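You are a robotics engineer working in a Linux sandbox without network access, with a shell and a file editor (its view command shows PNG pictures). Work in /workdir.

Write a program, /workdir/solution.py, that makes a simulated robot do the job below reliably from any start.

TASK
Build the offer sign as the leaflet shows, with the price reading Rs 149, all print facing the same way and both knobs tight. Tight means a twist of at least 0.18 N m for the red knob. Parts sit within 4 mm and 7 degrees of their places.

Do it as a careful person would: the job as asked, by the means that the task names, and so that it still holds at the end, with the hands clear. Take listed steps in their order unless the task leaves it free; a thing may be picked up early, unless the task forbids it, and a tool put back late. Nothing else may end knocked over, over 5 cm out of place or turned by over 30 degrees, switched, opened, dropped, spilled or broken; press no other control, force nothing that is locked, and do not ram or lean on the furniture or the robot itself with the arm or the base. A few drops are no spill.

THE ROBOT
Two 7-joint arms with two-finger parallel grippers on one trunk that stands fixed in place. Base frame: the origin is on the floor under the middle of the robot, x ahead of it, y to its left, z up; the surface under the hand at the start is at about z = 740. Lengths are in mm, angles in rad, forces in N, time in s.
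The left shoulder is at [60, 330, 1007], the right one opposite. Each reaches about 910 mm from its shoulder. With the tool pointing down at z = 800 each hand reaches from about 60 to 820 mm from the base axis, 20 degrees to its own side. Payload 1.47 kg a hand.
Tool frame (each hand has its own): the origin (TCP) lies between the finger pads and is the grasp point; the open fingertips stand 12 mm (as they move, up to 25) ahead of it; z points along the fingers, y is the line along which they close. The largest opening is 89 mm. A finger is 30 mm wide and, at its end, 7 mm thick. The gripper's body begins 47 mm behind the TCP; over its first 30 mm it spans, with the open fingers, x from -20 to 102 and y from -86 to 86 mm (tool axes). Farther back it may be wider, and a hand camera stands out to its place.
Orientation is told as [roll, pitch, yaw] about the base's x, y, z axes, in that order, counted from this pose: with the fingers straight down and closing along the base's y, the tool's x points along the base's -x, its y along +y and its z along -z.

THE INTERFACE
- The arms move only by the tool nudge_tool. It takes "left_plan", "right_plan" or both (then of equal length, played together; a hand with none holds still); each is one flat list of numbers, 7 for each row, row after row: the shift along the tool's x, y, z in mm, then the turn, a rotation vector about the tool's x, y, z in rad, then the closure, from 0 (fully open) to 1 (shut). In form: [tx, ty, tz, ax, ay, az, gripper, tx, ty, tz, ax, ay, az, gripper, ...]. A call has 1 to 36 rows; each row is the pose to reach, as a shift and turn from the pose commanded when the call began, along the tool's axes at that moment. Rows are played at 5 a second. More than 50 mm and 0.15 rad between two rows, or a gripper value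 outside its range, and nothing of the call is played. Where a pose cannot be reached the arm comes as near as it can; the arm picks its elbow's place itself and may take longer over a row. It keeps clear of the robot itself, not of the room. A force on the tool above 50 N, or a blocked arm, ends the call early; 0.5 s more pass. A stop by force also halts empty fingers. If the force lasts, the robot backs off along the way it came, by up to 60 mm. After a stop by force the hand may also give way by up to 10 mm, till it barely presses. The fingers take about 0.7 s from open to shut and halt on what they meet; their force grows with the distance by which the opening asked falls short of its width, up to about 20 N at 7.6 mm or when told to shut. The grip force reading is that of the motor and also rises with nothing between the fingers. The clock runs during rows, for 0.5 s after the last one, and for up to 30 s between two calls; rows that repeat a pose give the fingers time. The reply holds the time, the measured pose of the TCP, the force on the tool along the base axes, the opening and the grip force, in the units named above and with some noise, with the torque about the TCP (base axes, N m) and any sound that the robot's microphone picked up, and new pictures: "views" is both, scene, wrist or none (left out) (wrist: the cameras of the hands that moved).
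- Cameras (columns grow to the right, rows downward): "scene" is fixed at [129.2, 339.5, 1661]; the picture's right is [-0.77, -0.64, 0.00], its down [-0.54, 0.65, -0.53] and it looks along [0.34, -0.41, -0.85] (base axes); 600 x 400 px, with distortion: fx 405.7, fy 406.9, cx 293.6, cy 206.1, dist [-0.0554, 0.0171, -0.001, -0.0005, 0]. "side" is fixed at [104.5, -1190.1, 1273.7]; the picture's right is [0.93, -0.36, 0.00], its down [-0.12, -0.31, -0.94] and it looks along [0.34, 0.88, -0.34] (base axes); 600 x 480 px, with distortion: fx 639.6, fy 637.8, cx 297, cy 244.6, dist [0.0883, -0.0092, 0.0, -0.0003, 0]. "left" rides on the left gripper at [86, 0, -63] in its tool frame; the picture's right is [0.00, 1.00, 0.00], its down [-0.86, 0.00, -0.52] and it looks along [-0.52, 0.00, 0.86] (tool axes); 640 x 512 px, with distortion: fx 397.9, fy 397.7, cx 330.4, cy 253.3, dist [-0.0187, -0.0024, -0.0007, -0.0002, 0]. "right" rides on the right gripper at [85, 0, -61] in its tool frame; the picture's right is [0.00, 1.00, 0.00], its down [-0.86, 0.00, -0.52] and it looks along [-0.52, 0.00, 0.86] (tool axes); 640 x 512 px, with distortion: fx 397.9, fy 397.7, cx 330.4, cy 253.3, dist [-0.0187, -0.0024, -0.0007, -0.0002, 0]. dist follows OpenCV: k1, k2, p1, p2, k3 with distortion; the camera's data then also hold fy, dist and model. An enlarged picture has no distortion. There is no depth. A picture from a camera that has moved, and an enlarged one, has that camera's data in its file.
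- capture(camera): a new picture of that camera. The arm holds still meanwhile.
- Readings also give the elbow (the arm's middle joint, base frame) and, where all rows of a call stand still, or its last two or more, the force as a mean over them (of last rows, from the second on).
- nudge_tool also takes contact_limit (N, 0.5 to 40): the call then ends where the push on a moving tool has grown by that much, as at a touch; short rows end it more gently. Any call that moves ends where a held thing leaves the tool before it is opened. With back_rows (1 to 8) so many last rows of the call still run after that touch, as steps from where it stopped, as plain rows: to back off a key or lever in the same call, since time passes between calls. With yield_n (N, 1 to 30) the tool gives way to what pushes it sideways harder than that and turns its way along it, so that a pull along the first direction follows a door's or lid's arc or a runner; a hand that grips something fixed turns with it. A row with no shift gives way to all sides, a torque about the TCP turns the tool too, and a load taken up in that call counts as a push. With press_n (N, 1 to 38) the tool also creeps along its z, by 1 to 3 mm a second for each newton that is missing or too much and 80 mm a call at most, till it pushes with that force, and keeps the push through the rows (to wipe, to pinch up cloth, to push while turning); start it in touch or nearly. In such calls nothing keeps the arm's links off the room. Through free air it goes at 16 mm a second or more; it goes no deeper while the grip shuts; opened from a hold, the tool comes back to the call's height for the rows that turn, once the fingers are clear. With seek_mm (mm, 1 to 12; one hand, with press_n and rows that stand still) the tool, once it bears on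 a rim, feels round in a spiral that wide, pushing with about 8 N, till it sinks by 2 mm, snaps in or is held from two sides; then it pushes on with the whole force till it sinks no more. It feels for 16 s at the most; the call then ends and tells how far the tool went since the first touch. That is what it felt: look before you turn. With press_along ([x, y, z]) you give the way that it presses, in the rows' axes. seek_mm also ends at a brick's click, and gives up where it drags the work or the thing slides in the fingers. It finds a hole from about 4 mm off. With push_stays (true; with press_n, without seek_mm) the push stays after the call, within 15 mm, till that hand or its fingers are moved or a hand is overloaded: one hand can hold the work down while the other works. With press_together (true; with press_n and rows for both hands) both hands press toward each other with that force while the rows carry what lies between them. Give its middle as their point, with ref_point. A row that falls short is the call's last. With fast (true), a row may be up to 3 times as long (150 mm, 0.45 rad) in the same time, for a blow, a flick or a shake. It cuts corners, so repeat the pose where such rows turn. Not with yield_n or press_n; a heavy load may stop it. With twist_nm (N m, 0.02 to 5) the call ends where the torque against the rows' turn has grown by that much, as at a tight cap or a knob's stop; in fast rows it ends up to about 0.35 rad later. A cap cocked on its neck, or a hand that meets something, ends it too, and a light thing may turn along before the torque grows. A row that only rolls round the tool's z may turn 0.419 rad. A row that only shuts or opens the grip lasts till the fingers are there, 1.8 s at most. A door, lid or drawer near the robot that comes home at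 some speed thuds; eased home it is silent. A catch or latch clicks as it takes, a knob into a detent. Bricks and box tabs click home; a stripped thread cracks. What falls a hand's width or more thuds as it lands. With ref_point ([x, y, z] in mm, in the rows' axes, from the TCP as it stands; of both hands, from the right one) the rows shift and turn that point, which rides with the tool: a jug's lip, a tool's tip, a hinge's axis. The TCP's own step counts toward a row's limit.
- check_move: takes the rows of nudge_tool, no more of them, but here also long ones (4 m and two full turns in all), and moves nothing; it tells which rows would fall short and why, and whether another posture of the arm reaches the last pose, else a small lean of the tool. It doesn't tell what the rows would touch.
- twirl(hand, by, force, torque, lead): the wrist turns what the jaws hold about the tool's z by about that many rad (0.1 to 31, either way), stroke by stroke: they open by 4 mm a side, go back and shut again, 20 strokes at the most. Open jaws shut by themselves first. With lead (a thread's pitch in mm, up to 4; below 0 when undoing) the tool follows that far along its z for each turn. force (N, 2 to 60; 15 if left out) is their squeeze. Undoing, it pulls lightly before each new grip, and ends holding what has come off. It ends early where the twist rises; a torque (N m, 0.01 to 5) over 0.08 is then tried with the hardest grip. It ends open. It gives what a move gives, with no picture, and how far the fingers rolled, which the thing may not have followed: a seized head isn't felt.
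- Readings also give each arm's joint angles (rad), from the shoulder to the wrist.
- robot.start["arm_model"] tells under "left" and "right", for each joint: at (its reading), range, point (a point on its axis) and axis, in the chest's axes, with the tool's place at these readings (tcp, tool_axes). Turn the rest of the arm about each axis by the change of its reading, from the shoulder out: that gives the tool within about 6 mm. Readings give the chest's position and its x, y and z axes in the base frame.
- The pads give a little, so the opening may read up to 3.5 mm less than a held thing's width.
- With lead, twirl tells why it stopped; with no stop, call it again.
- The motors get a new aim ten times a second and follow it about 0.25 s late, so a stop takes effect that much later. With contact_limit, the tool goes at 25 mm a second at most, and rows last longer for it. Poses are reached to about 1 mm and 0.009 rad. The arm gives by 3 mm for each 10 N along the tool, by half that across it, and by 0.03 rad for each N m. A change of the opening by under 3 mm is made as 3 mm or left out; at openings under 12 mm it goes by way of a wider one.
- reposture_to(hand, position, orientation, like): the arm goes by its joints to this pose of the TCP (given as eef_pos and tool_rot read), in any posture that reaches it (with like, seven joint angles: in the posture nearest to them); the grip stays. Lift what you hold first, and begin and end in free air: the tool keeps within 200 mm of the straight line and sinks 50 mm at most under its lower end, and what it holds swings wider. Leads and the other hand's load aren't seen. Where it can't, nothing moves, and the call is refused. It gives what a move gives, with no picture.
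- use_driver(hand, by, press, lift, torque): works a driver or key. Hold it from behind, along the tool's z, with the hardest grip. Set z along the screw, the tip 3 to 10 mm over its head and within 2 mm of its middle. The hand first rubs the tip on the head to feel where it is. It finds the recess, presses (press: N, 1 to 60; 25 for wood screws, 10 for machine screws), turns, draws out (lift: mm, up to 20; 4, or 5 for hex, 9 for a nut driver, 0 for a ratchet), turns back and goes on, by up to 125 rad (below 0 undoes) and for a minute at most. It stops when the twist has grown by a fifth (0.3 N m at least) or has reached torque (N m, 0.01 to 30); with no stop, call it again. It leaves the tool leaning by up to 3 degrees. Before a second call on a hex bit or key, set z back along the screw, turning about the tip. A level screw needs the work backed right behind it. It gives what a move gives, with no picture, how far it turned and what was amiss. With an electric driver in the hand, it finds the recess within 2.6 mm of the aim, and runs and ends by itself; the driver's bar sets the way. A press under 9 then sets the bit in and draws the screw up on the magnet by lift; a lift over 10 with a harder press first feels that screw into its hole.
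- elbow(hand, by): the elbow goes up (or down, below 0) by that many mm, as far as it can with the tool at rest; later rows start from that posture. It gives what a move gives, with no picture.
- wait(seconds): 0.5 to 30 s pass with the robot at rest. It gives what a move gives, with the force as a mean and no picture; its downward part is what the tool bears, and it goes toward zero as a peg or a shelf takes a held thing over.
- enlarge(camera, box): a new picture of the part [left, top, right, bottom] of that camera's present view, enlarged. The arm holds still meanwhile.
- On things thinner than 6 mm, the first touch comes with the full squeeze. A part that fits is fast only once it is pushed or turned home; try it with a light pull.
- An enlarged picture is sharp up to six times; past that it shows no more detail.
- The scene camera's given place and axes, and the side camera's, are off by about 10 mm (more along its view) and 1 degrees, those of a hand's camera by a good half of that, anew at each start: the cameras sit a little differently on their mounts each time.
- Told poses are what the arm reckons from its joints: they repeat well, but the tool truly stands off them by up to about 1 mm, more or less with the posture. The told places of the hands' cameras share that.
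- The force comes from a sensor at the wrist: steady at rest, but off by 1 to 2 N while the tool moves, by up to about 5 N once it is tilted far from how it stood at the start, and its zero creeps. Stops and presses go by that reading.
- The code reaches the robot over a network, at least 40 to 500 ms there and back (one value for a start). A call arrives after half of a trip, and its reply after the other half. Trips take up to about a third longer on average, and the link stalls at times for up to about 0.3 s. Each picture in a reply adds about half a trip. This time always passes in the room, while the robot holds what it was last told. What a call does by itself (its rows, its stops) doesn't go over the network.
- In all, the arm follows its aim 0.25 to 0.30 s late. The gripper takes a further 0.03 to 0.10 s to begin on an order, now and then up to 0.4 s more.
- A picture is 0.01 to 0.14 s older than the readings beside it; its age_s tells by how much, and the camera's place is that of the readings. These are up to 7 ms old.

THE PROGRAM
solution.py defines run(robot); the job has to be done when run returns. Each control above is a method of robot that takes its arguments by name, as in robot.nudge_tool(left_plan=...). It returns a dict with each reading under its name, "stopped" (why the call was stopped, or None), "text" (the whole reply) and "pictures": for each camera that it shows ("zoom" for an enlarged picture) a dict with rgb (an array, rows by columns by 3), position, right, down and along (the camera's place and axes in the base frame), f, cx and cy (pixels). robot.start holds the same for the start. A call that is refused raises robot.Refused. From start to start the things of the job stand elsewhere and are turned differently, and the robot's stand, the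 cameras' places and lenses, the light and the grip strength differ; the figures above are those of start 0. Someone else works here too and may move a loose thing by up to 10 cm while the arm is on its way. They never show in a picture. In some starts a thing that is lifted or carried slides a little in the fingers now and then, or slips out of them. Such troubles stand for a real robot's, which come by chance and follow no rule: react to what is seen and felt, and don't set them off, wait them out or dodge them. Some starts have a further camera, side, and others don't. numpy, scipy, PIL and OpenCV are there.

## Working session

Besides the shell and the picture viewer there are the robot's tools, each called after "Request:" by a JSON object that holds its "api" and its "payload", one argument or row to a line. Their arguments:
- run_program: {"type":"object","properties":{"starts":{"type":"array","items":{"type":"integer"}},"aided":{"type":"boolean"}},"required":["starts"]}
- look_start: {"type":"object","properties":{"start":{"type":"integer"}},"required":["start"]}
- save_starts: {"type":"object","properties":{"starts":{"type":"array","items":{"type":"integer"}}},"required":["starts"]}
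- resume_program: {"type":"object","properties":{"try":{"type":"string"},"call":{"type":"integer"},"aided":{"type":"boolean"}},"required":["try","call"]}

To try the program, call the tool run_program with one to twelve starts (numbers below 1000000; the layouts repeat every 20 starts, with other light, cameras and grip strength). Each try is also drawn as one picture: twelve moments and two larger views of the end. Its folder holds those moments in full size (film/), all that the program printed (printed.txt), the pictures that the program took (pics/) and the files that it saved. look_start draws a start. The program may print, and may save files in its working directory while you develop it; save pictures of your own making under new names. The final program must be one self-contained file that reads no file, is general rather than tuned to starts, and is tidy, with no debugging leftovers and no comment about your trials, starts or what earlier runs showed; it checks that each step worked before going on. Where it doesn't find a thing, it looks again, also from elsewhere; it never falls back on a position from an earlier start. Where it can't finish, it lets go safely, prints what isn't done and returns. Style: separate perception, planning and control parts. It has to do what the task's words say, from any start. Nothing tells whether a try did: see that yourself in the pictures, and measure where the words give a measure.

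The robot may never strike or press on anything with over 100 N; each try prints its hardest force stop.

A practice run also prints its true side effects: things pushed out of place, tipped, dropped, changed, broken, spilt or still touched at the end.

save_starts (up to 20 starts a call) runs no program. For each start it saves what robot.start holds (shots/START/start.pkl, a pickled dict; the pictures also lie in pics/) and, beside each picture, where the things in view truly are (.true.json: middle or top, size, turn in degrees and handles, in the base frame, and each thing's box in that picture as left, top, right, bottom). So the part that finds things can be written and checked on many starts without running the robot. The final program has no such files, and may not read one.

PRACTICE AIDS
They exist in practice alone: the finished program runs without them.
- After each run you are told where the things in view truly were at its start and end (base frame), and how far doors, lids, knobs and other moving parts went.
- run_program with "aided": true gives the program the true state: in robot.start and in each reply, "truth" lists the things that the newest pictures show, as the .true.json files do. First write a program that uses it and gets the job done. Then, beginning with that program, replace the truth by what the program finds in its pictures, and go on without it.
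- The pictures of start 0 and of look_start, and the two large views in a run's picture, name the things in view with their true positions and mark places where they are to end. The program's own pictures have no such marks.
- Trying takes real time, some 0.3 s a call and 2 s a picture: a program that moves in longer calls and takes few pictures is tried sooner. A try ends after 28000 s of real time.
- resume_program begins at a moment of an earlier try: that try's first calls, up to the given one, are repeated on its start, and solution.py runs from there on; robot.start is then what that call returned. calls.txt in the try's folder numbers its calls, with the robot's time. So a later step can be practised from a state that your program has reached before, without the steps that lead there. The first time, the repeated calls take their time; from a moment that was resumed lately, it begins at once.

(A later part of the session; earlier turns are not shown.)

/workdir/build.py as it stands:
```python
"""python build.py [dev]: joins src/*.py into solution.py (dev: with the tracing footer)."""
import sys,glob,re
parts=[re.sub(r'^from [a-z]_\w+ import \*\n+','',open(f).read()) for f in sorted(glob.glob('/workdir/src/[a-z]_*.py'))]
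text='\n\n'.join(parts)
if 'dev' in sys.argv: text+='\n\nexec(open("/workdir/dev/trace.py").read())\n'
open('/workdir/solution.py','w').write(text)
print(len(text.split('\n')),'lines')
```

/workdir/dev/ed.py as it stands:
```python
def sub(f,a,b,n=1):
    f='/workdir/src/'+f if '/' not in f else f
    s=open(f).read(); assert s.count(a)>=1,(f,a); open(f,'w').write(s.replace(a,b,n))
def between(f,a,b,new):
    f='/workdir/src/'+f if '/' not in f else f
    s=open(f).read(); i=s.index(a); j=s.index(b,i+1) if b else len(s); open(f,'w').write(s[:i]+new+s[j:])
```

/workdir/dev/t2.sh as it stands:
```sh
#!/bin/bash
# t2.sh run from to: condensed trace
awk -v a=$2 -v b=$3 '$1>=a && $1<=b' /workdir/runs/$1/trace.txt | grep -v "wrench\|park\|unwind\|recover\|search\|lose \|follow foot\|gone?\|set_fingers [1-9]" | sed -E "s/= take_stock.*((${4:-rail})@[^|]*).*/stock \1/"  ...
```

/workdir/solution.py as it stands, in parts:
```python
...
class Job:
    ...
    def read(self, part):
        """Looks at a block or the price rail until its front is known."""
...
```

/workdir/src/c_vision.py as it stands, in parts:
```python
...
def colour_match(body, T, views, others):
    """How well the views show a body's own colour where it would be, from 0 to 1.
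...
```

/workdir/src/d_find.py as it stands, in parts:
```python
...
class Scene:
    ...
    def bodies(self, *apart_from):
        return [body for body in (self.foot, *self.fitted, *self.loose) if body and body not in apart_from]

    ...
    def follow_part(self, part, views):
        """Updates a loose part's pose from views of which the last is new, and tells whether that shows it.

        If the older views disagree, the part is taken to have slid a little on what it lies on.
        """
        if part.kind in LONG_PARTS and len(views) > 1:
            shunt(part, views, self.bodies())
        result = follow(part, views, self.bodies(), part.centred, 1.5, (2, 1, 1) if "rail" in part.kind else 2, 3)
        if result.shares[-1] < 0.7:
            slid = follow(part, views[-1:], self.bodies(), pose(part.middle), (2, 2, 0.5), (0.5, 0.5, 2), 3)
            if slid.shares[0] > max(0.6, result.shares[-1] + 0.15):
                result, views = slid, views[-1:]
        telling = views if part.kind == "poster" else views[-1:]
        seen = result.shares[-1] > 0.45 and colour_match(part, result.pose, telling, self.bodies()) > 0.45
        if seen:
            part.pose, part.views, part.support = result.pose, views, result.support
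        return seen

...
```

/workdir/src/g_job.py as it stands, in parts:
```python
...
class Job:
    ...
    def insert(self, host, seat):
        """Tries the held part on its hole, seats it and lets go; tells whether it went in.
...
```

```bash
cd /workdir && bash dev/t2.sh 066_start317 220 640 "post" 170 | grep -v "look_at\|travel\|study" | head -60; sed -n '/^def colour_match/,/^def /p' src/c_vision.py; grep -n -A12 "def post_shape" src/b_parts.py
```

```text
 226 #0 p0 install post foot [-100.0,0,12]
 226 #0 p0 take_anyhow post@[694.1, 20.1, 752.9] y-26 l97
 226 #0 p0 pick post@[694.1, 20.1, 752.9] y-26 l97 G([19, 0, 67] a[-0.9, -0.0, 0.5] w12)
 232 #3 p1 follow post s0.79 c1.00 [0.78 0.7 0.89] [112 98 188] d [ 0.1 -0.3 -0.1] [0.2 0.1 0.6]
 240 #8 p1 = set_fingers 0 -> 12.0 21.0N
 246 #13 p2 follow post s0.98 held n132 d [-0. 0. 5.6] [-0. 0.4 0.2]
 246 #13 p2 set_down [624.62, 12.86, 752.0]
 256 #17 p3 follow post s0.94 held n141 d [ 0. -0.1 0. ] [-0. 0. 0.2]
 276 #29 p5 follow post s0.64 c1.00 [0.56 0.76] [155 154] d [-3.8 -3.5 -1.5] [ 0.1 3.6 -0.7]
 276 #29 p5 install post foot [-100.0,0,12]
 276 #29 p5 pick post@[558.3, 276.3, 823.6] y-24 l0 G([0, 0, 125] a[0.0, 0.0, -1.0] w12)
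 285 #33 p6 follow post s0.72 c1.00 [0.73 0.67 0.68 0.81] [144 152 108 177] d [-0. -0.1 -0.1] [-0.2 -0. 0.5]
 294 #38 p6 = set_fingers 0 -> 12.0 21.3N
 299 #43 p7 follow post s0.92 held n114 d [0.1 0. 0.1] [ 0.1 0.1 -0. ]
 299 #43 p7 insert foot@[534.9, 56.9, 757.0] y153 l0 [-100.0, 0.0, 12.0]
 303 #46 p8 follow post s0.92 held n115 d [-0.2 0.1 -0.1] [ 0.2 -0.1 0. ]
 308 #50 p9 follow post s0.92 held n115 d [-0.1 0. -0.1] [ 0. -0. 0.]
 316 #56 p9 confirm post@[624.9, 13.3, 829.5] y153 l0
 323 #62 p11 follow post s0.85 c1.00 [0.9 0.85] [148 166] d [ 0.4 -0.3 -0.3] [ 0.3 0.2 -0.9]
 323 #62 p11 install post foot [100.0,0,12]
 323 #62 p11 take_anyhow post@[728.9, 160.5, 749.7] y-146 l93
 323 #62 p11 pick post@[728.9, 160.5, 749.7] y-146 l93 G([19, 0, 76] a[-1.0, 0.0, 0.1] w12)
 330 #65 p12 follow post s0.53 c0.74 [0.57 0.78 0.8 ] [155 155 196] d [-0.7 -0.2 -0.1] [ 0.1 -0.6 -0.8]
 343 #72 p14 stock post@[730.2, 161.1, 751.9] y172 l93 s0.80
 343 #72 p14 !! Setback the post has moved
 349 #75 p14 install post foot [100.0,0,12]
 349 #75 p14 take_anyhow post@[730.2, 161.1, 751.9] y172 l93
 349 #75 p14 pick post@[730.2, 161.1, 751.9] y172 l93 G([24, 0, 76] a[-1.0, -0.0, 0.1] w12)
 357 #79 p15 follow post s0.65 c1.00 [0.82 0.86 0.45] [114 117 197] d [-1.5 -0.2 0.2] [ 0. 0.9 -0.1]
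 357 #79 p15 follow post s0.41 c1.00 [0.43] [197] d [ 0.6 0.2 -0. ] [0. 0. 0.]
 370 #86 p17 stock post@[730.2, 161.4, 752.2] y172 l93 s0.80
 370 #86 p17 !! Setback the post has moved
 376 #89 p17 install post foot [100.0,0,12]
 376 #89 p17 take_anyhow post@[730.2, 161.4, 752.2] y172 l93
 376 #89 p17 pick post@[730.2, 161.4, 752.2] y172 l93 G([24, 0, 76] a[-1.0, 0.0, 0.1] w12)
 380 #92 p18 follow post s0.76 c0.98 [0.84 0.85 0.74] [114 115 194] d [-4.4 -0.1 2.1] [-0. 2.1 -0. ]
 388 #97 p18 = set_fingers 0 -> 12.0 20.7N
 392 #100 p18 >> nudge_tool {} stopped in row 3 (left hand): the held thing left the tool; the commanded pose is now the measured one
 392 #100 p18 !! Setback the post has slipped out
 395 #102 p18 install post foot [100.0,0,12]
 395 #102 p18 trace_slip [445.47, 101.29, 752.0]
 409 #110 p20 stock post@[729.5, 170.3, 752.7] y171 l94 s0.73
 409 #110 p20 take_anyhow post@[729.5, 170.3, 752.7] y171 l94
 409 #110 p20 pick post@[729.5, 170.3, 752.7] y171 l94 G([23, 0, 76] a[-1.0, -0.0, 0.1] w12)
 415 #113 p21 follow post s0.75 c1.00 [0.75 0.86 0.71] [115 117 197] d [-5.7 -0.1 4.7] [ 0. -0.9 -1. ]
 417 #116 p22 follow post s0.60 c0.77 [0.73 0.86 0.79] [114 117 197] d [-1. -0. 0.2] [ 0. -0.6 -0.1]
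 430 #123 p24 stock post@[727.9, 164.4, 749.3] y168 l93 s0.80
 430 #123 p24 !! Setback the post has moved
 436 #126 p24 install post foot [100.0,0,12]
 436 #126 p24 take_anyhow post@[727.9, 164.4, 749.3] y168 l93
 436 #126 p24 pick post@[727.9, 164.4, 749.3] y168 l93 G([23, 0, 76] a[-1.0, -0.0, 0.1] w12)
 440 #129 p25 follow post s0.75 c1.00 [0.79 0.84 0.71] [115 103 194] d [-1.2 -0.1 0.3] [-0.1 0.7 0.2]
 448 #134 p25 = set_fingers 0 -> 12.0 20.7N
 453 #139 p26 follow post s0.72 held n260 d [ 0.5 -0. -3. ] [-0. 1.2 -0.4]
 453 #139 p26 set_down [445.47, 101.29, 752.0]
 463 #143 p27 follow post s0.79 held n265 d [ 0.5 -0.2 -0.6] [-0.3 0.4 0.2]
 466 #145 p27 >> nudge_tool {'contact_limit': 4} stopped in row 4 (left hand): the force on the tool changed by as much as was asked; the commanded pose now lies on the r
 484 #155 p29 follow post s0.82 c1.00 [0.84 0.85] [149 154] d [-3.8 -0.6 0.4] [ -0.1 0.1 -12.6]
 484 #155 p29 install post foot [100.0,0,12]
 484 #155 p29 pick post@[584.4, 159.2, 748.9] y120 l93 G([25, 0, 113] a[-0.7, 0.0, -0.7] w12)
def colour_match(body, T, views, others):
    """How well the views show a body's own colour where it would be, from 0 to 1.

    The hand shades what it holds, and the poster's back has to be blank.
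    """
    tone, points = body.shape.marks or (body.shape.tone, body.shape.core)
    points, values = apply(T, points), []
    for view in (view for view in views if view.load is not body):
        if body.kind != "poster" or faces(view, T):
            values.extend(view.tones_at(tone, points, others, body))
        elif faces(view, T @ HALF_TURN):
            values.extend(1 - ramp(view.tones_at(tone, points, others, body), 0.1, 0.5))
    return ramp(np.mean([0.65, *values]), 0.2, 0.65)


@dataclass
class Fit:
    """A pose; for each view the share and the count of its edge points; and how well the views fix it."""
    pose: np.ndarray
    shares: list
    counts: list
    colour: float
    information: np.ndarray

    @property
    def support(self):
        return self.colour * np.dot(self.shares, self.counts) / (sum(self.counts) + 10)

    @property
    def evidence(self):
        """Edge points borne out, less those that are missing."""
        return np.dot(self.colour * np.array(self.shares) - 0.45, self.counts)


def fit(body, views, freedom, others=(), rounds=(1.0, 0.35)):
39:def post_shape():
40-    shape = Shape(None, symmetry=4)
41-    shape.block(11.9, 11.9, 0, 135, radius=0.5)
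42-    shape.block(20.8, 20.8, 49.4, 54.6, radius=0.4)
43-    shape.solid((-2.2, -2.2, 135), (2.2, 2.2, 155))
44-    shape.rod(3, 136, 154)
45-    shape.circle(0, 156, 2)
46-    shape.marks = "white", np.vstack([lattice((-8, -8, 53), (8, 8, 53), 16), lattice((-3, -3, 135), (3, 3, 135), 6)])
47-    return shape
48-
49-
50-def price_rail_shape():
51-    shape = Shape("red")
```

```bash
cd /workdir && cat > /tmp/e.py <<'E'
import sys; sys.path.insert(0,'/workdir/dev')
from ed import sub, between
sub('src/d_find.py','''        seen = result.shares[-1] > 0.45 and colour_match(part, result.pose, telling, self.bodies()) > 0.45
''','''        seen = (result.shares[-1] > 0.45 and colour_match(part, result.pose, telling, self.bodies()) > 0.45
                or part.kind == "post" and result.shares[-1] > 0.75)
''')
sub('src/d_find.py','''        If the older views disagree, the part is taken to have slid a little on what it lies on.
''','''        If the older views disagree, the part is taken to have slid a little on what it lies on.
        A post is shiny, so its outline alone may do.
''')
E
python /tmp/e.py; rm -f dev/stop.txt; python build.py dev; ls dev/*.txt dev/patch.py 2>/dev/null
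```

```text
2559 lines
dev/patch_knob.txt
dev/patch_strokes.txt
```

Request:
{"api": "run_program", "payload": {
  "starts": [318,319,320,321,322,323,324,325,326,327,332,335]
}}

```text
start 318: the program ran to its end; ended at 1307 s after 740 calls; force stops 0; side effects: none; picture: runs/067_start318/film.png
truly, at the start (base frame, mm): sign foot middle [616.0, -45.0, 757.0], turned -47.0 degrees; sign post middle [550.0, 160.0, 824.0], turned -83.0 degrees; sign post middle [620.0, 170.0, 824.0], turned -83.0 degrees; red price rail middle [538.0, 308.0, 763.0], turned 174.0 degrees; rupee price block middle [569.0, -303.0, 781.0], turned -91.0 degrees; one price block middle [646.0, -229.0, 781.0], turned -91.0 degrees; four price block middle [682.0, -386.0, 779.0], turned 121.0 degrees; nine price block middle [571.0, -228.0, 781.0], turned -91.0 degrees; black top rail middle [611.0, 239.0, 768.0], turned 7.0 degrees; offer poster middle [716.0, -302.0, 781.0], turned -91.0 degrees; red knob middle [513.0, -259.0, 754.0], turned 89.0 degrees; red knob middle [512.0, -339.0, 754.0], turned 89.0 degrees; seven price block middle [568.0, -375.0, 781.0], turned -91.0 degrees; five price block middle [644.0, -301.0, 781.0], turned -91.0 degrees; price block tray middle [609.0, -300.0, 752.0], turned -91.0 degrees; sign frame tray middle [610.0, 244.0, 754.0], turned -83.0 degrees
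truly, at the end (base frame, mm): sign foot middle [536.0, -39.0, 757.0], turned -96.0 degrees; sign post middle [545.0, 61.0, 830.0], turned 171.0 degrees; sign post middle [526.0, -138.0, 830.0], turned -100.0 degrees; red price rail middle [536.0, -39.0, 815.0], turned -95.0 degrees; rupee price block middle [541.0, 20.0, 846.0], turned -93.0 degrees; one price block middle [537.0, -21.0, 846.0], turned -93.0 degrees; four price block middle [534.0, -59.0, 846.0], turned -93.0 degrees; nine price block middle [530.0, -100.0, 846.0], turned -93.0 degrees; black top rail middle [536.0, -39.0, 900.0], turned -95.0 degrees; offer poster middle [536.0, -38.0, 932.0], turned -95.0 degrees; red knob middle [546.0, 61.0, 905.0], turned 150.0 degrees; red knob middle [526.0, -138.0, 905.0], turned 145.0 degrees; seven price block middle [567.0, -375.0, 781.0], turned -91.0 degrees
The sign is built.
sim 1307s cpu 78s calls 740

start 319: the program ran to its end; ended at 1418 s after 773 calls; force stops 0; side effects: none; picture: runs/067_start319/film.png
truly, at the start (base frame, mm): sign foot middle [611.0, 22.0, 757.0], turned 8.0 degrees; sign post middle [474.0, 273.0, 824.0], turned -93.0 degrees; sign post middle [543.0, 269.0, 824.0], turned -93.0 degrees; red price rail middle [552.0, 409.0, 763.0], turned -3.0 degrees; rupee price block middle [505.0, -226.0, 781.0], turned -93.0 degrees; one price block middle [584.0, -155.0, 781.0], turned -93.0 degrees; four price block middle [605.0, -313.0, 780.0], turned 159.0 degrees; nine price block middle [509.0, -151.0, 781.0], turned -93.0 degrees; black top rail middle [548.0, 339.0, 768.0], turned -3.0 degrees; offer poster middle [652.0, -230.0, 781.0], turned -93.0 degrees; red knob middle [450.0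, -180.0, 754.0], turned 87.0 degrees; red knob middle [446.0, -260.0, 754.0], turned 87.0 degrees; seven price block middle [501.0, -298.0, 781.0], turned -93.0 degrees; five price block middle [580.0, -227.0, 781.0], turned -93.0 degrees; price block tray middle [545.0, -225.0, 752.0], turned -93.0 degrees; sign frame tray middle [548.0, 344.0, 754.0], turned -93.0 degrees
truly, at the end (base frame, mm): sign foot middle [537.0, 22.0, 757.0], turned 4.0 degrees; sign post middle [438.0, 15.0, 830.0], turned -89.0 degrees; sign post middle [637.0, 30.0, 830.0], turned 90.0 degrees; red price rail middle [537.0, 22.0, 815.0], turned 4.0 degrees; rupee price block middle [478.0, 18.0, 846.0], turned 6.0 degrees; one price block middle [519.0, 21.0, 846.0], turned 6.0 degrees; four price block middle [556.0, 24.0, 846.0], turned 7.0 degrees; nine price block middle [599.0, 27.0, 846.0], turned 7.0 degrees; black top rail middle [537.0, 23.0, 900.0], turned 4.0 degrees; offer poster middle [539.0, 23.0, 932.0], turned 4.0 degrees; red knob middle [438.0, 15.0, 905.0], turned 69.0 degrees; red knob middle [637.0, 30.0, 905.0], turned 65.0 degrees; seven price block middle [499.0, -298.0, 781.0], turned -93.0 degrees; sign frame tray middle [548.0, 344.0, 754.0], turned -93.0 degrees
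1281s pick !! the poster has slipped out
The sign is built.
sim 1418s cpu 82s calls 773

start 320: the program ran to its end; ended at 1299 s after 686 calls; force stops 0; side effects: none; picture: runs/067_start320/film.png
truly, at the start (base frame, mm): sign foot middle [439.0, -47.0, 757.0], turned -147.0 degrees; sign post middle [369.0, 179.0, 824.0], turned -88.0 degrees; sign post middle [439.0, 182.0, 824.0], turned -88.0 degrees; red price rail middle [536.0, 315.0, 761.0], turned -170.0 degrees; rupee price block middle [426.0, -318.0, 781.0], turned -89.0 degrees; one price block middle [499.0, -242.0, 781.0], turned -89.0 degrees; four price block middle [502.0, -386.0, 781.0], turned -89.0 degrees; nine price block middle [424.0, -243.0, 781.0], turned -89.0 degrees; black top rail middle [436.0, 252.0, 768.0], turned 2.0 degrees; offer poster middle [573.0, -313.0, 781.0], turned -89.0 degrees; red knob middle [368.0, -276.0, 754.0], turned 91.0 degrees; red knob middle [369.0, -356.0, 754.0], turned 91.0 degrees; five price block middle [501.0, -314.0, 781.0], turned -89.0 degrees; seven price block middle [427.0, -390.0, 781.0], turned -89.0 degrees; price block tray middle [466.0, -314.0, 752.0], turned -89.0 degrees; sign frame tray middle [435.0, 257.0, 754.0], turned -88.0 degrees
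truly, at the end (base frame, mm): sign foot middle [439.0, -47.0, 757.0], turned -147.0 degrees; sign post middle [523.0, 8.0, 830.0], turned -150.0 degrees; sign post middle [355.0, -101.0, 830.0], turned -151.0 degrees; red price rail middle [439.0, -47.0, 815.0], turned -147.0 degrees; rupee price block middle [489.0, -14.0, 846.0], turned -145.0 degrees; one price block middle [454.0, -36.0, 846.0], turned -147.0 degrees; four price block middle [422.0, -57.0, 846.0], turned -145.0 degrees; nine price block middle [387.0, -80.0, 846.0], turned -145.0 degrees; black top rail middle [439.0, -46.0, 900.0], turned -147.0 degrees; offer poster middle [439.0, -46.0, 932.0], turned -147.0 degrees; red knob middle [523.0, 8.0, 905.0], turned 95.0 degrees; red knob middle [355.0, -101.0, 905.0], turned 88.0 degrees; seven price block middle [426.0, -390.0, 781.0], turned -89.0 degrees; five price block middle [499.0, -314.0, 781.0], turned -89.0 degrees; price block tray middle [464.0, -314.0, 752.0], turned -89.0 degrees; sign frame tray middle [435.0, 257.0, 754.0], turned -88.0 degrees
The sign is built.
sim 1299s cpu 76s calls 686

start 321: the program ran to its end; ended at 1267 s after 700 calls; force stops 0; side effects: none; picture: runs/067_start321/film.png
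truly, at the start (base frame, mm): sign foot middle [686.0, -22.0, 757.0], turned -130.0 degrees; sign post middle [567.0, 193.0, 824.0], turned -91.0 degrees; sign post middle [637.0, 193.0, 824.0], turned -91.0 degrees; red price rail middle [659.0, 341.0, 763.0], turned 13.0 degrees; rupee price block middle [628.0, -305.0, 781.0], turned -91.0 degrees; one price block middle [704.0, -231.0, 781.0], turned -91.0 degrees; four price block middle [702.0, -375.0, 781.0], turned -91.0 degrees; nine price block middle [629.0, -230.0, 781.0], turned -91.0 degrees; black top rail middle [637.0, 263.0, 768.0], turned -1.0 degrees; offer poster middle [775.0, -304.0, 781.0], turned -91.0 degrees; red knob middle [572.0, -261.0, 754.0], turned 89.0 degrees; red knob middle [570.0, -341.0, 754.0], turned 89.0 degrees; sign frame tray middle [637.0, 268.0, 754.0], turned -91.0 degrees; seven price block middle [627.0, -377.0, 781.0], turned -91.0 degrees; five price block middle [703.0, -303.0, 781.0], turned -91.0 degrees; price block tray middle [668.0, -303.0, 752.0], turned -91.0 degrees
truly, at the end (base frame, mm): sign foot middle [620.0, -41.0, 757.0], turned -144.0 degrees; sign post middle [539.0, -99.0, 830.0], turned -148.0 degrees; sign post middle [701.0, 17.0, 830.0], turned -146.0 degrees; red price rail middle [620.0, -41.0, 815.0], turned -144.0 degrees; rupee price block middle [668.0, -6.0, 846.0], turned -142.0 degrees; one price block middle [635.0, -30.0, 846.0], turned -142.0 degrees; four price block middle [604.0, -53.0, 846.0], turned -143.0 degrees; nine price block middle [570.0, -77.0, 846.0], turned -143.0 degrees; black top rail middle [619.0, -42.0, 900.0], turned -144.0 degrees; offer poster middle [620.0, -41.0, 932.0], turned -144.0 degrees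; red knob middle [701.0, 17.0, 905.0], turned 95.0 degrees; red knob middle [539.0, -99.0, 905.0], turned 89.0 degrees; seven price block middle [596.0, -376.0, 781.0], turned -91.0 degrees
The sign is built.
sim 1267s cpu 89s calls 700

start 322: the program ran to its end; ended at 1353 s after 720 calls; force stops 0; side effects: none; picture: runs/067_start322/film.png
truly, at the start (base frame, mm): sign foot middle [587.0, 49.0, 757.0], turned -87.0 degrees; sign post middle [500.0, 297.0, 824.0], turned -93.0 degrees; sign post middle [570.0, 294.0, 824.0], turned -93.0 degrees; red price rail middle [462.0, 291.0, 759.0], turned -94.0 degrees; rupee price block middle [502.0, -212.0, 781.0], turned -93.0 degrees; one price block middle [581.0, -141.0, 781.0], turned -93.0 degrees; four price block middle [596.0, -313.0, 779.0], turned 177.0 degrees; nine price block middle [506.0, -137.0, 781.0], turned -93.0 degrees; black top rail middle [689.0, 245.0, 764.0], turned -88.0 degrees; offer poster middle [651.0, -217.0, 781.0], turned -93.0 degrees; red knob middle [448.0, -166.0, 754.0], turned 87.0 degrees; red knob middle [443.0, -246.0, 754.0], turned 87.0 degrees; seven price block middle [498.0, -284.0, 781.0], turned -93.0 degrees; five price block middle [577.0, -213.0, 781.0], turned -93.0 degrees; price block tray middle [542.0, -211.0, 752.0], turned -93.0 degrees; sign frame tray middle [574.0, 369.0, 754.0], turned -93.0 degrees
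truly, at the end (base frame, mm): sign foot middle [543.0, 47.0, 757.0], turned -56.0 degrees; sign post middle [599.0, -36.0, 830.0], turned -150.0 degrees; sign post middle [488.0, 131.0, 830.0], turned -150.0 degrees; red price rail middle [544.0, 47.0, 815.0], turned -56.0 degrees; rupee price block middle [511.0, 97.0, 846.0], turned -54.0 degrees; one price block middle [534.0, 63.0, 846.0], turned -54.0 degrees; four price block middle [555.0, 31.0, 846.0], turned -54.0 degrees; nine price block middle [578.0, -4.0, 846.0], turned -54.0 degrees; black top rail middle [544.0, 47.0, 900.0], turned -56.0 degrees; offer poster middle [544.0, 47.0, 932.0], turned -56.0 degrees; red knob middle [599.0, -36.0, 905.0], turned 2.0 degrees; red knob middle [488.0, 130.0, 905.0], turned 7.0 degrees; seven price block middle [498.0, -284.0, 781.0], turned -93.0 degrees; sign frame tray middle [574.0, 369.0, 754.0], turned -93.0 degrees
The sign is built.
sim 1353s cpu 79s calls 720

start 323: the program ran to its end; ended at 1402 s after 767 calls; force stops 0; side effects: none; picture: runs/067_start323/film.png
truly, at the start (base frame, mm): sign foot middle [552.0, -61.0, 757.0], turned -13.0 degrees; sign post middle [414.0, 249.0, 824.0], turned -110.0 degrees; sign post middle [480.0, 225.0, 824.0], turned -110.0 degrees; red price rail middle [528.0, 356.0, 763.0], turned -20.0 degrees; rupee price block middle [475.0, -268.0, 781.0], turned -90.0 degrees; one price block middle [550.0, -193.0, 781.0], turned -90.0 degrees; four price block middle [550.0, -337.0, 781.0], turned -90.0 degrees; nine price block middle [475.0, -193.0, 781.0], turned -90.0 degrees; black top rail middle [482.0, 273.0, 768.0], turned 164.0 degrees; offer poster middle [622.0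, -265.0, 781.0], turned -90.0 degrees; red knob middle [418.0, -225.0, 754.0], turned 90.0 degrees; red knob middle [418.0, -305.0, 754.0], turned 90.0 degrees; five price block middle [550.0, -265.0, 781.0], turned -90.0 degrees; seven price block middle [475.0, -340.0, 781.0], turned -90.0 degrees; price block tray middle [515.0, -265.0, 752.0], turned -90.0 degrees; sign frame tray middle [506.0, 295.0, 754.0], turned -110.0 degrees
truly, at the end (base frame, mm): sign foot middle [505.0, -45.0, 757.0], turned -13.0 degrees; sign post middle [602.0, -68.0, 830.0], turned 73.0 degrees; sign post middle [408.0, -23.0, 830.0], turned -106.0 degrees; red price rail middle [505.0, -45.0, 815.0], turned -13.0 degrees; rupee price block middle [448.0, -32.0, 846.0], turned -12.0 degrees; one price block middle [487.0, -42.0, 846.0], turned -12.0 degrees; four price block middle [524.0, -50.0, 846.0], turned -11.0 degrees; nine price block middle [565.0, -60.0, 846.0], turned -11.0 degrees; black top rail middle [505.0, -45.0, 900.0], turned 167.0 degrees; offer poster middle [505.0, -46.0, 932.0], turned -13.0 degrees; red knob middle [408.0, -23.0, 905.0], turned 53.0 degrees; red knob middle [602.0, -68.0, 905.0], turned 45.0 degrees; seven price block middle [474.0, -340.0, 781.0], turned -90.0 degrees; sign frame tray middle [506.0, 295.0, 754.0], turned -110.0 degrees; five price block middle [549.0, -265.0, 781.0], turned -90.0 degrees; price block tray middle [514.0, -265.0, 752.0], turned -90.0 degrees
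The sign is built.
sim 1402s cpu 75s calls 767

start 324: the program ran to its end; ended at 1254 s after 710 calls; force stops 0; side effects: none; picture: runs/067_start324/film.png
truly, at the start (base frame, mm): sign foot middle [610.0, -8.0, 757.0], turned 174.0 degrees; sign post middle [508.0, 265.0, 824.0], turned -91.0 degrees; sign post middle [578.0, 264.0, 824.0], turned -91.0 degrees; red price rail middle [543.0, 396.0, 763.0], turned 176.0 degrees; rupee price block middle [517.0, -221.0, 781.0], turned -86.0 degrees; one price block middle [587.0, -142.0, 781.0], turned -86.0 degrees; four price block middle [596.0, -286.0, 781.0], turned -86.0 degrees; nine price block middle [512.0, -147.0, 781.0], turned -86.0 degrees; black top rail middle [553.0, 469.0, 753.0], turned -5.0 degrees; offer poster middle [664.0, -209.0, 781.0], turned -86.0 degrees; red knob middle [458.0, -182.0, 754.0], turned 94.0 degrees; red knob middle [463.0, -262.0, 754.0], turned 94.0 degrees; seven price block middle [522.0, -293.0, 781.0], turned -86.0 degrees; five price block middle [592.0, -214.0, 781.0], turned -86.0 degrees; price block tray middle [557.0, -216.0, 752.0], turned -86.0 degrees; sign frame tray middle [579.0, 338.0, 754.0], turned -91.0 degrees
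truly, at the end (base frame, mm): sign foot middle [547.0, 1.0, 757.0], turned 174.0 degrees; sign post middle [448.0, 11.0, 830.0], turned -99.0 degrees; sign post middle [647.0, -9.0, 830.0], turned -9.0 degrees; red price rail middle [547.0, 1.0, 815.0], turned 174.0 degrees; rupee price block middle [607.0, -5.0, 846.0], turned 177.0 degrees; one price block middle [566.0, -1.0, 846.0], turned 176.0 degrees; four price block middle [528.0, 2.0, 846.0], turned 176.0 degrees; nine price block middle [486.0, 7.0, 846.0], turned 177.0 degrees; black top rail middle [547.0, 1.0, 900.0], turned -5.0 degrees; offer poster middle [548.0, 1.0, 932.0], turned 175.0 degrees; red knob middle [448.0, 11.0, 905.0], turned 63.0 degrees; red knob middle [647.0, -9.0, 905.0], turned 60.0 degrees; seven price block middle [520.0, -293.0, 781.0], turned -86.0 degrees; sign frame tray middle [579.0, 338.0, 754.0], turned -91.0 degrees
The sign is built.
sim 1254s cpu 74s calls 710

start 325: the program ran to its end; ended at 1460 s after 749 calls; force stops 0; side effects: none; picture: runs/067_start325/film.png
truly, at the start (base frame, mm): sign foot middle [416.0, -34.0, 757.0], turned 86.0 degrees; sign post middle [363.0, 196.0, 824.0], turned -103.0 degrees; sign post middle [431.0, 181.0, 824.0], turned -103.0 degrees; red price rail middle [508.0, 295.0, 763.0], turned 168.0 degrees; rupee price block middle [451.0, -309.0, 781.0], turned -96.0 degrees; one price block middle [534.0, -243.0, 781.0], turned -96.0 degrees; four price block middle [495.0, -484.0, 750.0], turned 158.0 degrees; nine price block middle [459.0, -235.0, 781.0], turned -96.0 degrees; black top rail middle [447.0, 249.0, 768.0], turned -13.0 degrees; offer poster middle [599.0, -323.0,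 781.0], turned -96.0 degrees; red knob middle [399.0, -260.0, 754.0], turned 84.0 degrees; red knob middle [390.0, -339.0, 754.0], turned 84.0 degrees; five price block middle [526.0, -315.0, 781.0], turned -96.0 degrees; seven price block middle [443.0, -381.0, 781.0], turned -96.0 degrees; price block tray middle [491.0, -311.0, 752.0], turned -96.0 degrees; sign frame tray middle [448.0, 254.0, 754.0], turned -103.0 degrees
truly, at the end (base frame, mm): sign foot middle [416.0, -34.0, 757.0], turned 86.0 degrees; sign post middle [423.0, 66.0, 830.0], turned -8.0 degrees; sign post middle [408.0, -134.0, 830.0], turned 173.0 degrees; red price rail middle [415.0, -34.0, 815.0], turned 86.0 degrees; rupee price block middle [411.0, -94.0, 846.0], turned 88.0 degrees; one price block middle [414.0, -52.0, 846.0], turned 88.0 degrees; four price block middle [417.0, -14.0, 846.0], turned 88.0 degrees; nine price block middle [420.0, 28.0, 846.0], turned 88.0 degrees; black top rail middle [415.0, -34.0, 900.0], turned -94.0 degrees; offer poster middle [415.0, -33.0, 932.0], turned 87.0 degrees; red knob middle [423.0, 66.0, 905.0], turned 146.0 degrees; red knob middle [408.0, -134.0, 905.0], turned 153.0 degrees; seven price block middle [444.0, -381.0, 781.0], turned -96.0 degrees; five price block middle [527.0, -315.0, 781.0], turned -96.0 degrees; price block tray middle [493.0, -311.0, 752.0], turned -96.0 degrees; sign frame tray middle [448.0, 254.0, 754.0], turned -103.0 degrees
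The sign is built.
sim 1460s cpu 80s calls 749

start 326: the program ran to its end; ended at 1463 s after 814 calls; force stops 0; side effects: none; picture: runs/067_start326/film.png
truly, at the start (base frame, mm): sign foot middle [674.0, -15.0, 757.0], turned 175.0 degrees; sign post middle [605.0, 220.0, 824.0], turned -92.0 degrees; sign post middle [675.0, 217.0, 824.0], turned -92.0 degrees; red price rail middle [660.0, 383.0, 762.0], turned -171.0 degrees; rupee price block middle [614.0, -256.0, 781.0], turned -96.0 degrees; one price block middle [696.0, -188.0, 781.0], turned -96.0 degrees; four price block middle [746.0, -425.0, 750.0], turned 141.0 degrees; nine price block middle [622.0, -181.0, 781.0], turned -96.0 degrees; black top rail middle [523.0, 189.0, 758.0], turned 104.0 degrees; offer poster middle [761.0, -267.0, 781.0], turned -96.0 degrees; red knob middle [562.0, -207.0, 754.0], turned 84.0 degrees; red knob middle [554.0, -287.0, 754.0], turned 84.0 degrees; sign frame tray middle [678.0, 292.0, 754.0], turned -92.0 degrees; seven price block middle [607.0, -327.0, 781.0], turned -96.0 degrees; five price block middle [689.0, -260.0, 781.0], turned -96.0 degrees; price block tray middle [654.0, -257.0, 752.0], turned -96.0 degrees
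truly, at the end (base frame, mm): sign foot middle [618.0, -14.0, 757.0], turned 180.0 degrees; sign post middle [719.0, -14.0, 830.0], turned -3.0 degrees; sign post middle [518.0, -14.0, 830.0], turned -94.0 degrees; red price rail middle [618.0, -14.0, 815.0], turned 180.0 degrees; rupee price block middle [679.0, -14.0, 846.0], turned -179.0 degrees; one price block middle [637.0, -14.0, 846.0], turned -179.0 degrees; four price block middle [599.0, -14.0, 846.0], turned -178.0 degrees; nine price block middle [557.0, -14.0, 846.0], turned -178.0 degrees; black top rail middle [618.0, -14.0, 900.0], turned -180.0 degrees; offer poster middle [618.0, -14.0, 932.0], turned -180.0 degrees; red knob middle [518.0, -14.0, 905.0], turned 58.0 degrees; red knob middle [719.0, -14.0, 905.0], turned 102.0 degrees; seven price block middle [606.0, -327.0, 781.0], turned -96.0 degrees
The sign is built.
sim 1463s cpu 90s calls 814

start 327: the program ran to its end; ended at 1380 s after 765 calls; force stops 0; side effects: none; picture: runs/067_start327/film.png
truly, at the start (base frame, mm): sign foot middle [593.0, -29.0, 757.0], turned -13.0 degrees; sign post middle [478.0, 223.0, 824.0], turned -94.0 degrees; sign post middle [548.0, 219.0, 824.0], turned -94.0 degrees; red price rail middle [550.0, 414.0, 754.0], turned 176.0 degrees; rupee price block middle [536.0, -265.0, 781.0], turned -100.0 degrees; one price block middle [623.0, -204.0, 781.0], turned -100.0 degrees; four price block middle [598.0, -346.0, 781.0], turned -100.0 degrees; nine price block middle [549.0, -191.0, 781.0], turned -100.0 degrees; black top rail middle [553.0, 288.0, 768.0], turned -4.0 degrees; offer poster middle [682.0, -288.0, 781.0], turned -100.0 degrees; red knob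 middle [488.0, -213.0, 754.0], turned 80.0 degrees; red knob middle [474.0, -292.0, 754.0], turned 80.0 degrees; seven price block middle [524.0, -336.0, 781.0], turned -100.0 degrees; five price block middle [611.0, -275.0, 781.0], turned -100.0 degrees; price block tray middle [576.0, -269.0, 752.0], turned -100.0 degrees; sign frame tray middle [553.0, 293.0, 754.0], turned -94.0 degrees
truly, at the end (base frame, mm): sign foot middle [539.0, -3.0, 757.0], turned -2.0 degrees; sign post middle [639.0, -7.0, 830.0], turned -96.0 degrees; sign post middle [439.0, 2.0, 830.0], turned 174.0 degrees; red price rail middle [539.0, -2.0, 815.0], turned -2.0 degrees; rupee price block middle [480.0, 0.0, 846.0], turned 0.0 degrees; one price block middle [521.0, -2.0, 846.0], turned -1.0 degrees; four price block middle [559.0, -4.0, 846.0], turned 0.0 degrees; nine price block middle [601.0, -5.0, 846.0], turned -1.0 degrees; black top rail middle [538.0, -2.0, 900.0], turned -2.0 degrees; offer poster middle [539.0, -2.0, 932.0], turned -2.0 degrees; red knob middle [639.0, -7.0, 905.0], turned 54.0 degrees; red knob middle [439.0, 2.0, 905.0], turned 64.0 degrees; seven price block middle [524.0, -336.0, 781.0], turned -100.0 degrees; sign frame tray middle [553.0, 293.0, 754.0], turned -94.0 degrees
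The sign is built.
sim 1380s cpu 88s calls 761

start 332: the program ran to its end; ended at 1463 s after 730 calls; force stops 0; side effects: none; picture: runs/067_start332/film.png
truly, at the start (base frame, mm): sign foot middle [576.0, -115.0, 757.0], turned 166.0 degrees; sign post middle [504.0, 113.0, 824.0], turned -89.0 degrees; sign post middle [574.0, 114.0, 824.0], turned -89.0 degrees; red price rail middle [513.0, 283.0, 762.0], turned -14.0 degrees; rupee price block middle [546.0, -389.0, 781.0], turned -103.0 degrees; one price block middle [636.0, -333.0, 781.0], turned -103.0 degrees; four price block middle [604.0, -473.0, 781.0], turned -103.0 degrees; nine price block middle [563.0, -316.0, 781.0], turned -103.0 degrees; black top rail middle [654.0, 100.0, 764.0], turned -98.0 degrees; offer poster middle [690.0, -419.0, 781.0], turned -103.0 degrees; red knob middle [501.0, -335.0, 754.0], turned 77.0 degrees; red knob middle [483.0, -412.0, 754.0], turned 77.0 degrees; seven price block middle [530.0, -459.0, 781.0], turned -103.0 degrees; five price block middle [620.0, -403.0, 781.0], turned -103.0 degrees; price block tray middle [586.0, -395.0, 752.0], turned -103.0 degrees; sign frame tray middle [572.0, 189.0, 754.0], turned -89.0 degrees
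truly, at the end (base frame, mm): sign foot middle [442.0, -114.0, 757.0], turned 92.0 degrees; sign post middle [446.0, -214.0, 830.0], turned -1.0 degrees; sign post middle [437.0, -14.0, 830.0], turned -1.0 degrees; red price rail middle [441.0, -114.0, 815.0], turned 92.0 degrees; rupee price block middle [444.0, -174.0, 846.0], turned 95.0 degrees; one price block middle [442.0, -133.0, 846.0], turned 94.0 degrees; four price block middle [441.0, -95.0, 846.0], turned 95.0 degrees; nine price block middle [439.0, -53.0, 846.0], turned 95.0 degrees; black top rail middle [441.0, -115.0, 900.0], turned -87.0 degrees; offer poster middle [441.0, -115.0, 932.0], turned 93.0 degrees; red knob middle [446.0, -215.0, 905.0], turned 148.0 degrees; red knob middle [437.0, -14.0, 905.0], turned 149.0 degrees; seven price block middle [530.0, -459.0, 781.0], turned -103.0 degrees; five price block middle [619.0, -403.0, 781.0], turned -103.0 degrees; price block tray middle [585.0, -395.0, 752.0], turned -103.0 degrees
The sign is built.
sim 1463s cpu 75s calls 730

start 335: the program ran to its end; ended at 1395 s after 799 calls; force stops 0; side effects: none; picture: runs/067_start335/film.png
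truly, at the start (base frame, mm): sign foot middle [589.0, 67.0, 757.0], turned 3.0 degrees; sign post middle [553.0, 300.0, 824.0], turned -101.0 degrees; sign post middle [621.0, 287.0, 824.0], turned -101.0 degrees; red price rail middle [648.0, 425.0, 763.0], turned -11.0 degrees; rupee price block middle [593.0, -227.0, 781.0], turned -99.0 degrees; one price block middle [680.0, -165.0, 781.0], turned -99.0 degrees; four price block middle [696.0, -314.0, 766.0], turned -99.0 degrees; nine price block middle [606.0, -153.0, 781.0], turned -99.0 degrees; black top rail middle [635.0, 356.0, 768.0], turned -11.0 degrees; offer poster middle [741.0, -248.0, 781.0], turned -99.0 degrees; red knob middle [544.0, -175.0, 754.0], turned 81.0 degrees; red knob middle [531.0, -254.0, 754.0], turned 81.0 degrees; seven price block middle [581.0, -298.0, 781.0], turned -99.0 degrees; five price block middle [668.0, -236.0, 781.0], turned -99.0 degrees; price block tray middle [633.0, -230.0, 752.0], turned -99.0 degrees; sign frame tray middle [635.0, 361.0, 754.0], turned -101.0 degrees
truly, at the end (base frame, mm): sign foot middle [544.0, 33.0, 757.0], turned -47.0 degrees; sign post middle [613.0, -40.0, 830.0], turned -141.0 degrees; sign post middle [476.0, 105.0, 830.0], turned -140.0 degrees; red price rail middle [545.0, 33.0, 815.0], turned -47.0 degrees; rupee price block middle [504.0, 75.0, 846.0], turned -45.0 degrees; one price block middle [532.0, 46.0, 846.0], turned -44.0 degrees; four price block middle [558.0, 19.0, 846.0], turned -45.0 degrees; nine price block middle [587.0, -12.0, 846.0], turned -44.0 degrees; black top rail middle [545.0, 32.0, 900.0], turned -46.0 degrees; offer poster middle [545.0, 32.0, 932.0], turned -46.0 degrees; red knob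 middle [613.0, -40.0, 905.0], turned 13.0 degrees; red knob middle [476.0, 105.0, 905.0], turned 16.0 degrees; seven price block middle [580.0, -298.0, 781.0], turned -99.0 degrees
The sign is built.
sim 1395s cpu 80s calls 799
```

```bash
cd /workdir && cat build.py && python build.py && awk 'length>120{print FILENAME": "FNR}' solution.py; grep -n -i -E "print\(|open\(|trial|start [0-9]|debug|TODO|pickle|import " solution.py; python - <<'E'
import ast,re,collections
src=open('/workdir/solution.py').read(); t=ast.parse(src)
names=collections.Counter(re.findall(r'\w+',src))
defs=set()
for n in ast.walk(t):
    if isinstance(n,(ast.FunctionDef,ast.ClassDef)): defs.add(n.name)
    elif isinstance(n,ast.Name) and isinstance(n.ctx,ast.Store): defs.add(n.id)
    elif isinstance(n,ast.Attribute) and isinstance(n.ctx,ast.Store): defs.add(n.attr)
    elif isinstance(n,ast.alias): defs.add(n.asname or n.name)
print('unused:',[d for d in defs if names[d]<2])
for f in ast.walk(t):
    if isinstance(f,ast.FunctionDef):
        st={n.id for n in ast.walk(f) if isinstance(n,ast.Name) and isinstance(n.ctx,ast.Store)}|{a.arg for a in f.args.args}
        ld={n.id for n in ast.walk(f) if isinstance(n,ast.Name) and isinstance(n.ctx,ast.Load)}
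        u=st-ld-{'_','self'}
        if u: print(f.name,u)
E
sed -n 1,45p solution.py
```

```text
"""python build.py [dev]: joins src/*.py into solution.py (dev: with the tracing footer)."""
import sys,glob,re
parts=[re.sub(r'^from [a-z]_\w+ import \*\n+','',open(f).read()) for f in sorted(glob.glob('/workdir/src/[a-z]_*.py'))]
text='\n\n'.join(parts)
if 'dev' in sys.argv: text+='\n\nexec(open("/workdir/dev/trace.py").read())\n'
open('/workdir/solution.py','w').write(text)
print(len(text.split('\n')),'lines')
2556 lines
7:import copy
8:import itertools
9:from contextlib import suppress
10:from dataclasses import dataclass, field
11:from functools import cached_property
13:import cv2
14:import numpy as np
15:from scipy.linalg import expm
16:from scipy.ndimage import gaussian_filter1d
17:from scipy.optimize import least_squares
18:from scipy.spatial.transform import Rotation
587:    """The best pose within about `size` times the freedom, by narrowing random trials."""
595:    trials = size * random.standard_normal((1500, 6))
597:        trials[0] = 0
598:        total = -0.004 * sum(map(len, sets)) * ((start + trials) ** 2).sum(axis=1)
600:            columns = np.clip(slope @ trials.T + reach + 0.5, 0, 2 * reach).astype(np.intp)
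602:        best = trials[np.argsort(-total)[:30]]
605:        trials = np.vstack([best[:1], best, best[np.arange(900) % 30 // 2] + noise])
916:            if other.bottom < body.bottom and map_values(footprint(other), spots).any()]
955:                plane *= 1 - cv2.dilate(footprint(other), disc(3))
1048:def footprint(body):
1068:        self.bare = top & (cv2.dilate(footprint(foot), disc(8)) | (plain > 0.04))
1086:        trays = (tray for tray in self.trays if map_values(cv2.dilate(footprint(tray), disc(15)), part.middle))
1137:        self.table.raised |= footprint(tray)
2555:    print(Job(robot).build())
unused: ['__len__', '__post_init__']
"""Builds the offer sign: posts, price rail, "Rs 149", top rail, two tight knobs and the poster, in that order.

Perception fits the parts' edges to pictures from the hands' cameras. Planning picks grasps, viewpoints and routes.
Control carries the steps out, checks each of them, and tries again where one has failed.
Lengths are in mm and angles in degrees unless said otherwise; a pose is a 4 x 4 matrix.
"""
import copy
import itertools
from contextlib import suppress
from dataclasses import dataclass, field
from functools import cached_property

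import cv2
import numpy as np
from scipy.linalg import expm
from scipy.ndimage import gaussian_filter1d
from scipy.optimize import least_squares
from scipy.spatial.transform import Rotation

# =============================================================================
# Geometry
# =============================================================================

EX, EY, EZ = np.eye(3)
TOOL_DOWN = np.diag([-1.0, 1.0, -1.0])


def unit(v):
    v = np.asarray(v, float)
    return v / np.maximum(np.linalg.norm(v, axis=-1, keepdims=True), 1e-12)


def turn(axis, degrees):
    return Rotation.from_rotvec(unit(axis) * np.radians(degrees)).as_matrix()


def pose(position=(0, 0, 0), rotation=np.eye(3)):
    T = np.eye(4)
    T[:3, :3], T[:3, 3] = rotation, position
    return T


def inverse(T):
    return pose(-T[:3, :3].T @ T[:3, 3], T[:3, :3].T)
```

```bash
cd /workdir && sed -i 's/by narrowing random trials/by narrowing random samples/; s/\btrials\b/samples/g' src/c_vision.py && grep -n "samples\b" src/c_vision.py | head -3 && python build.py && awk 'length>120{print FILENAME": "FNR}' solution.py; python -c "import ast;ast.parse(open('/workdir/solution.py').read())"; cp solution.py dev/final_068.py; grep -n "^\s*#" solution.py | grep -v "====\|-----" | cut -c1-150
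```

```text
203:    """The best pose within about `size` times the freedom, by narrowing random samples."""
211:    samples = size * random.standard_normal((1500, 6))
213:        samples[0] = 0
2556 lines
21:# Geometry
213:# The parts. Each has its origin under its middle, z up and its print toward -y.
218:# Heights above the table in the finished sign.
225:# The strokes of each block's print, as lines through points (x, z) of its face.
388:# Perception: pictures
503:# Perception: fitting a part's edges to pictures
720:# Perception: maps of the table
786:# Perception: the foot, and the cameras' places on the hands
867:# Perception: finding loose parts
874:# For each kind: the tone, height, length and width of what shows from above, and the attitudes that show so.
973:# Perception: print
1040:# Perception: the table and what else stands on it
1091:# Perception: what is known of the scene
1094:# How many parts of each kind there are, and how well pictures must bear one out.
1097:# A part that has fallen may also lie on the foot, across other parts, or on top of the sign.
1223:# Planning: reach, clearance and routes
1371:# Planning: grasps
1609:# Planning: drawing things near
1723:# Control: one arm
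1900:# Control: the job
1903:# The leaflet's steps: the part, what it is fitted to, and where.
1912:# Where to try a part on its hole, in units of the hole's capture.
1921:# Besides plain setbacks, pictures that show nothing of use can upset the sums.
2157:            # The hand sees it edge-on, and wouldn't notice if its tray had moved along it.
```

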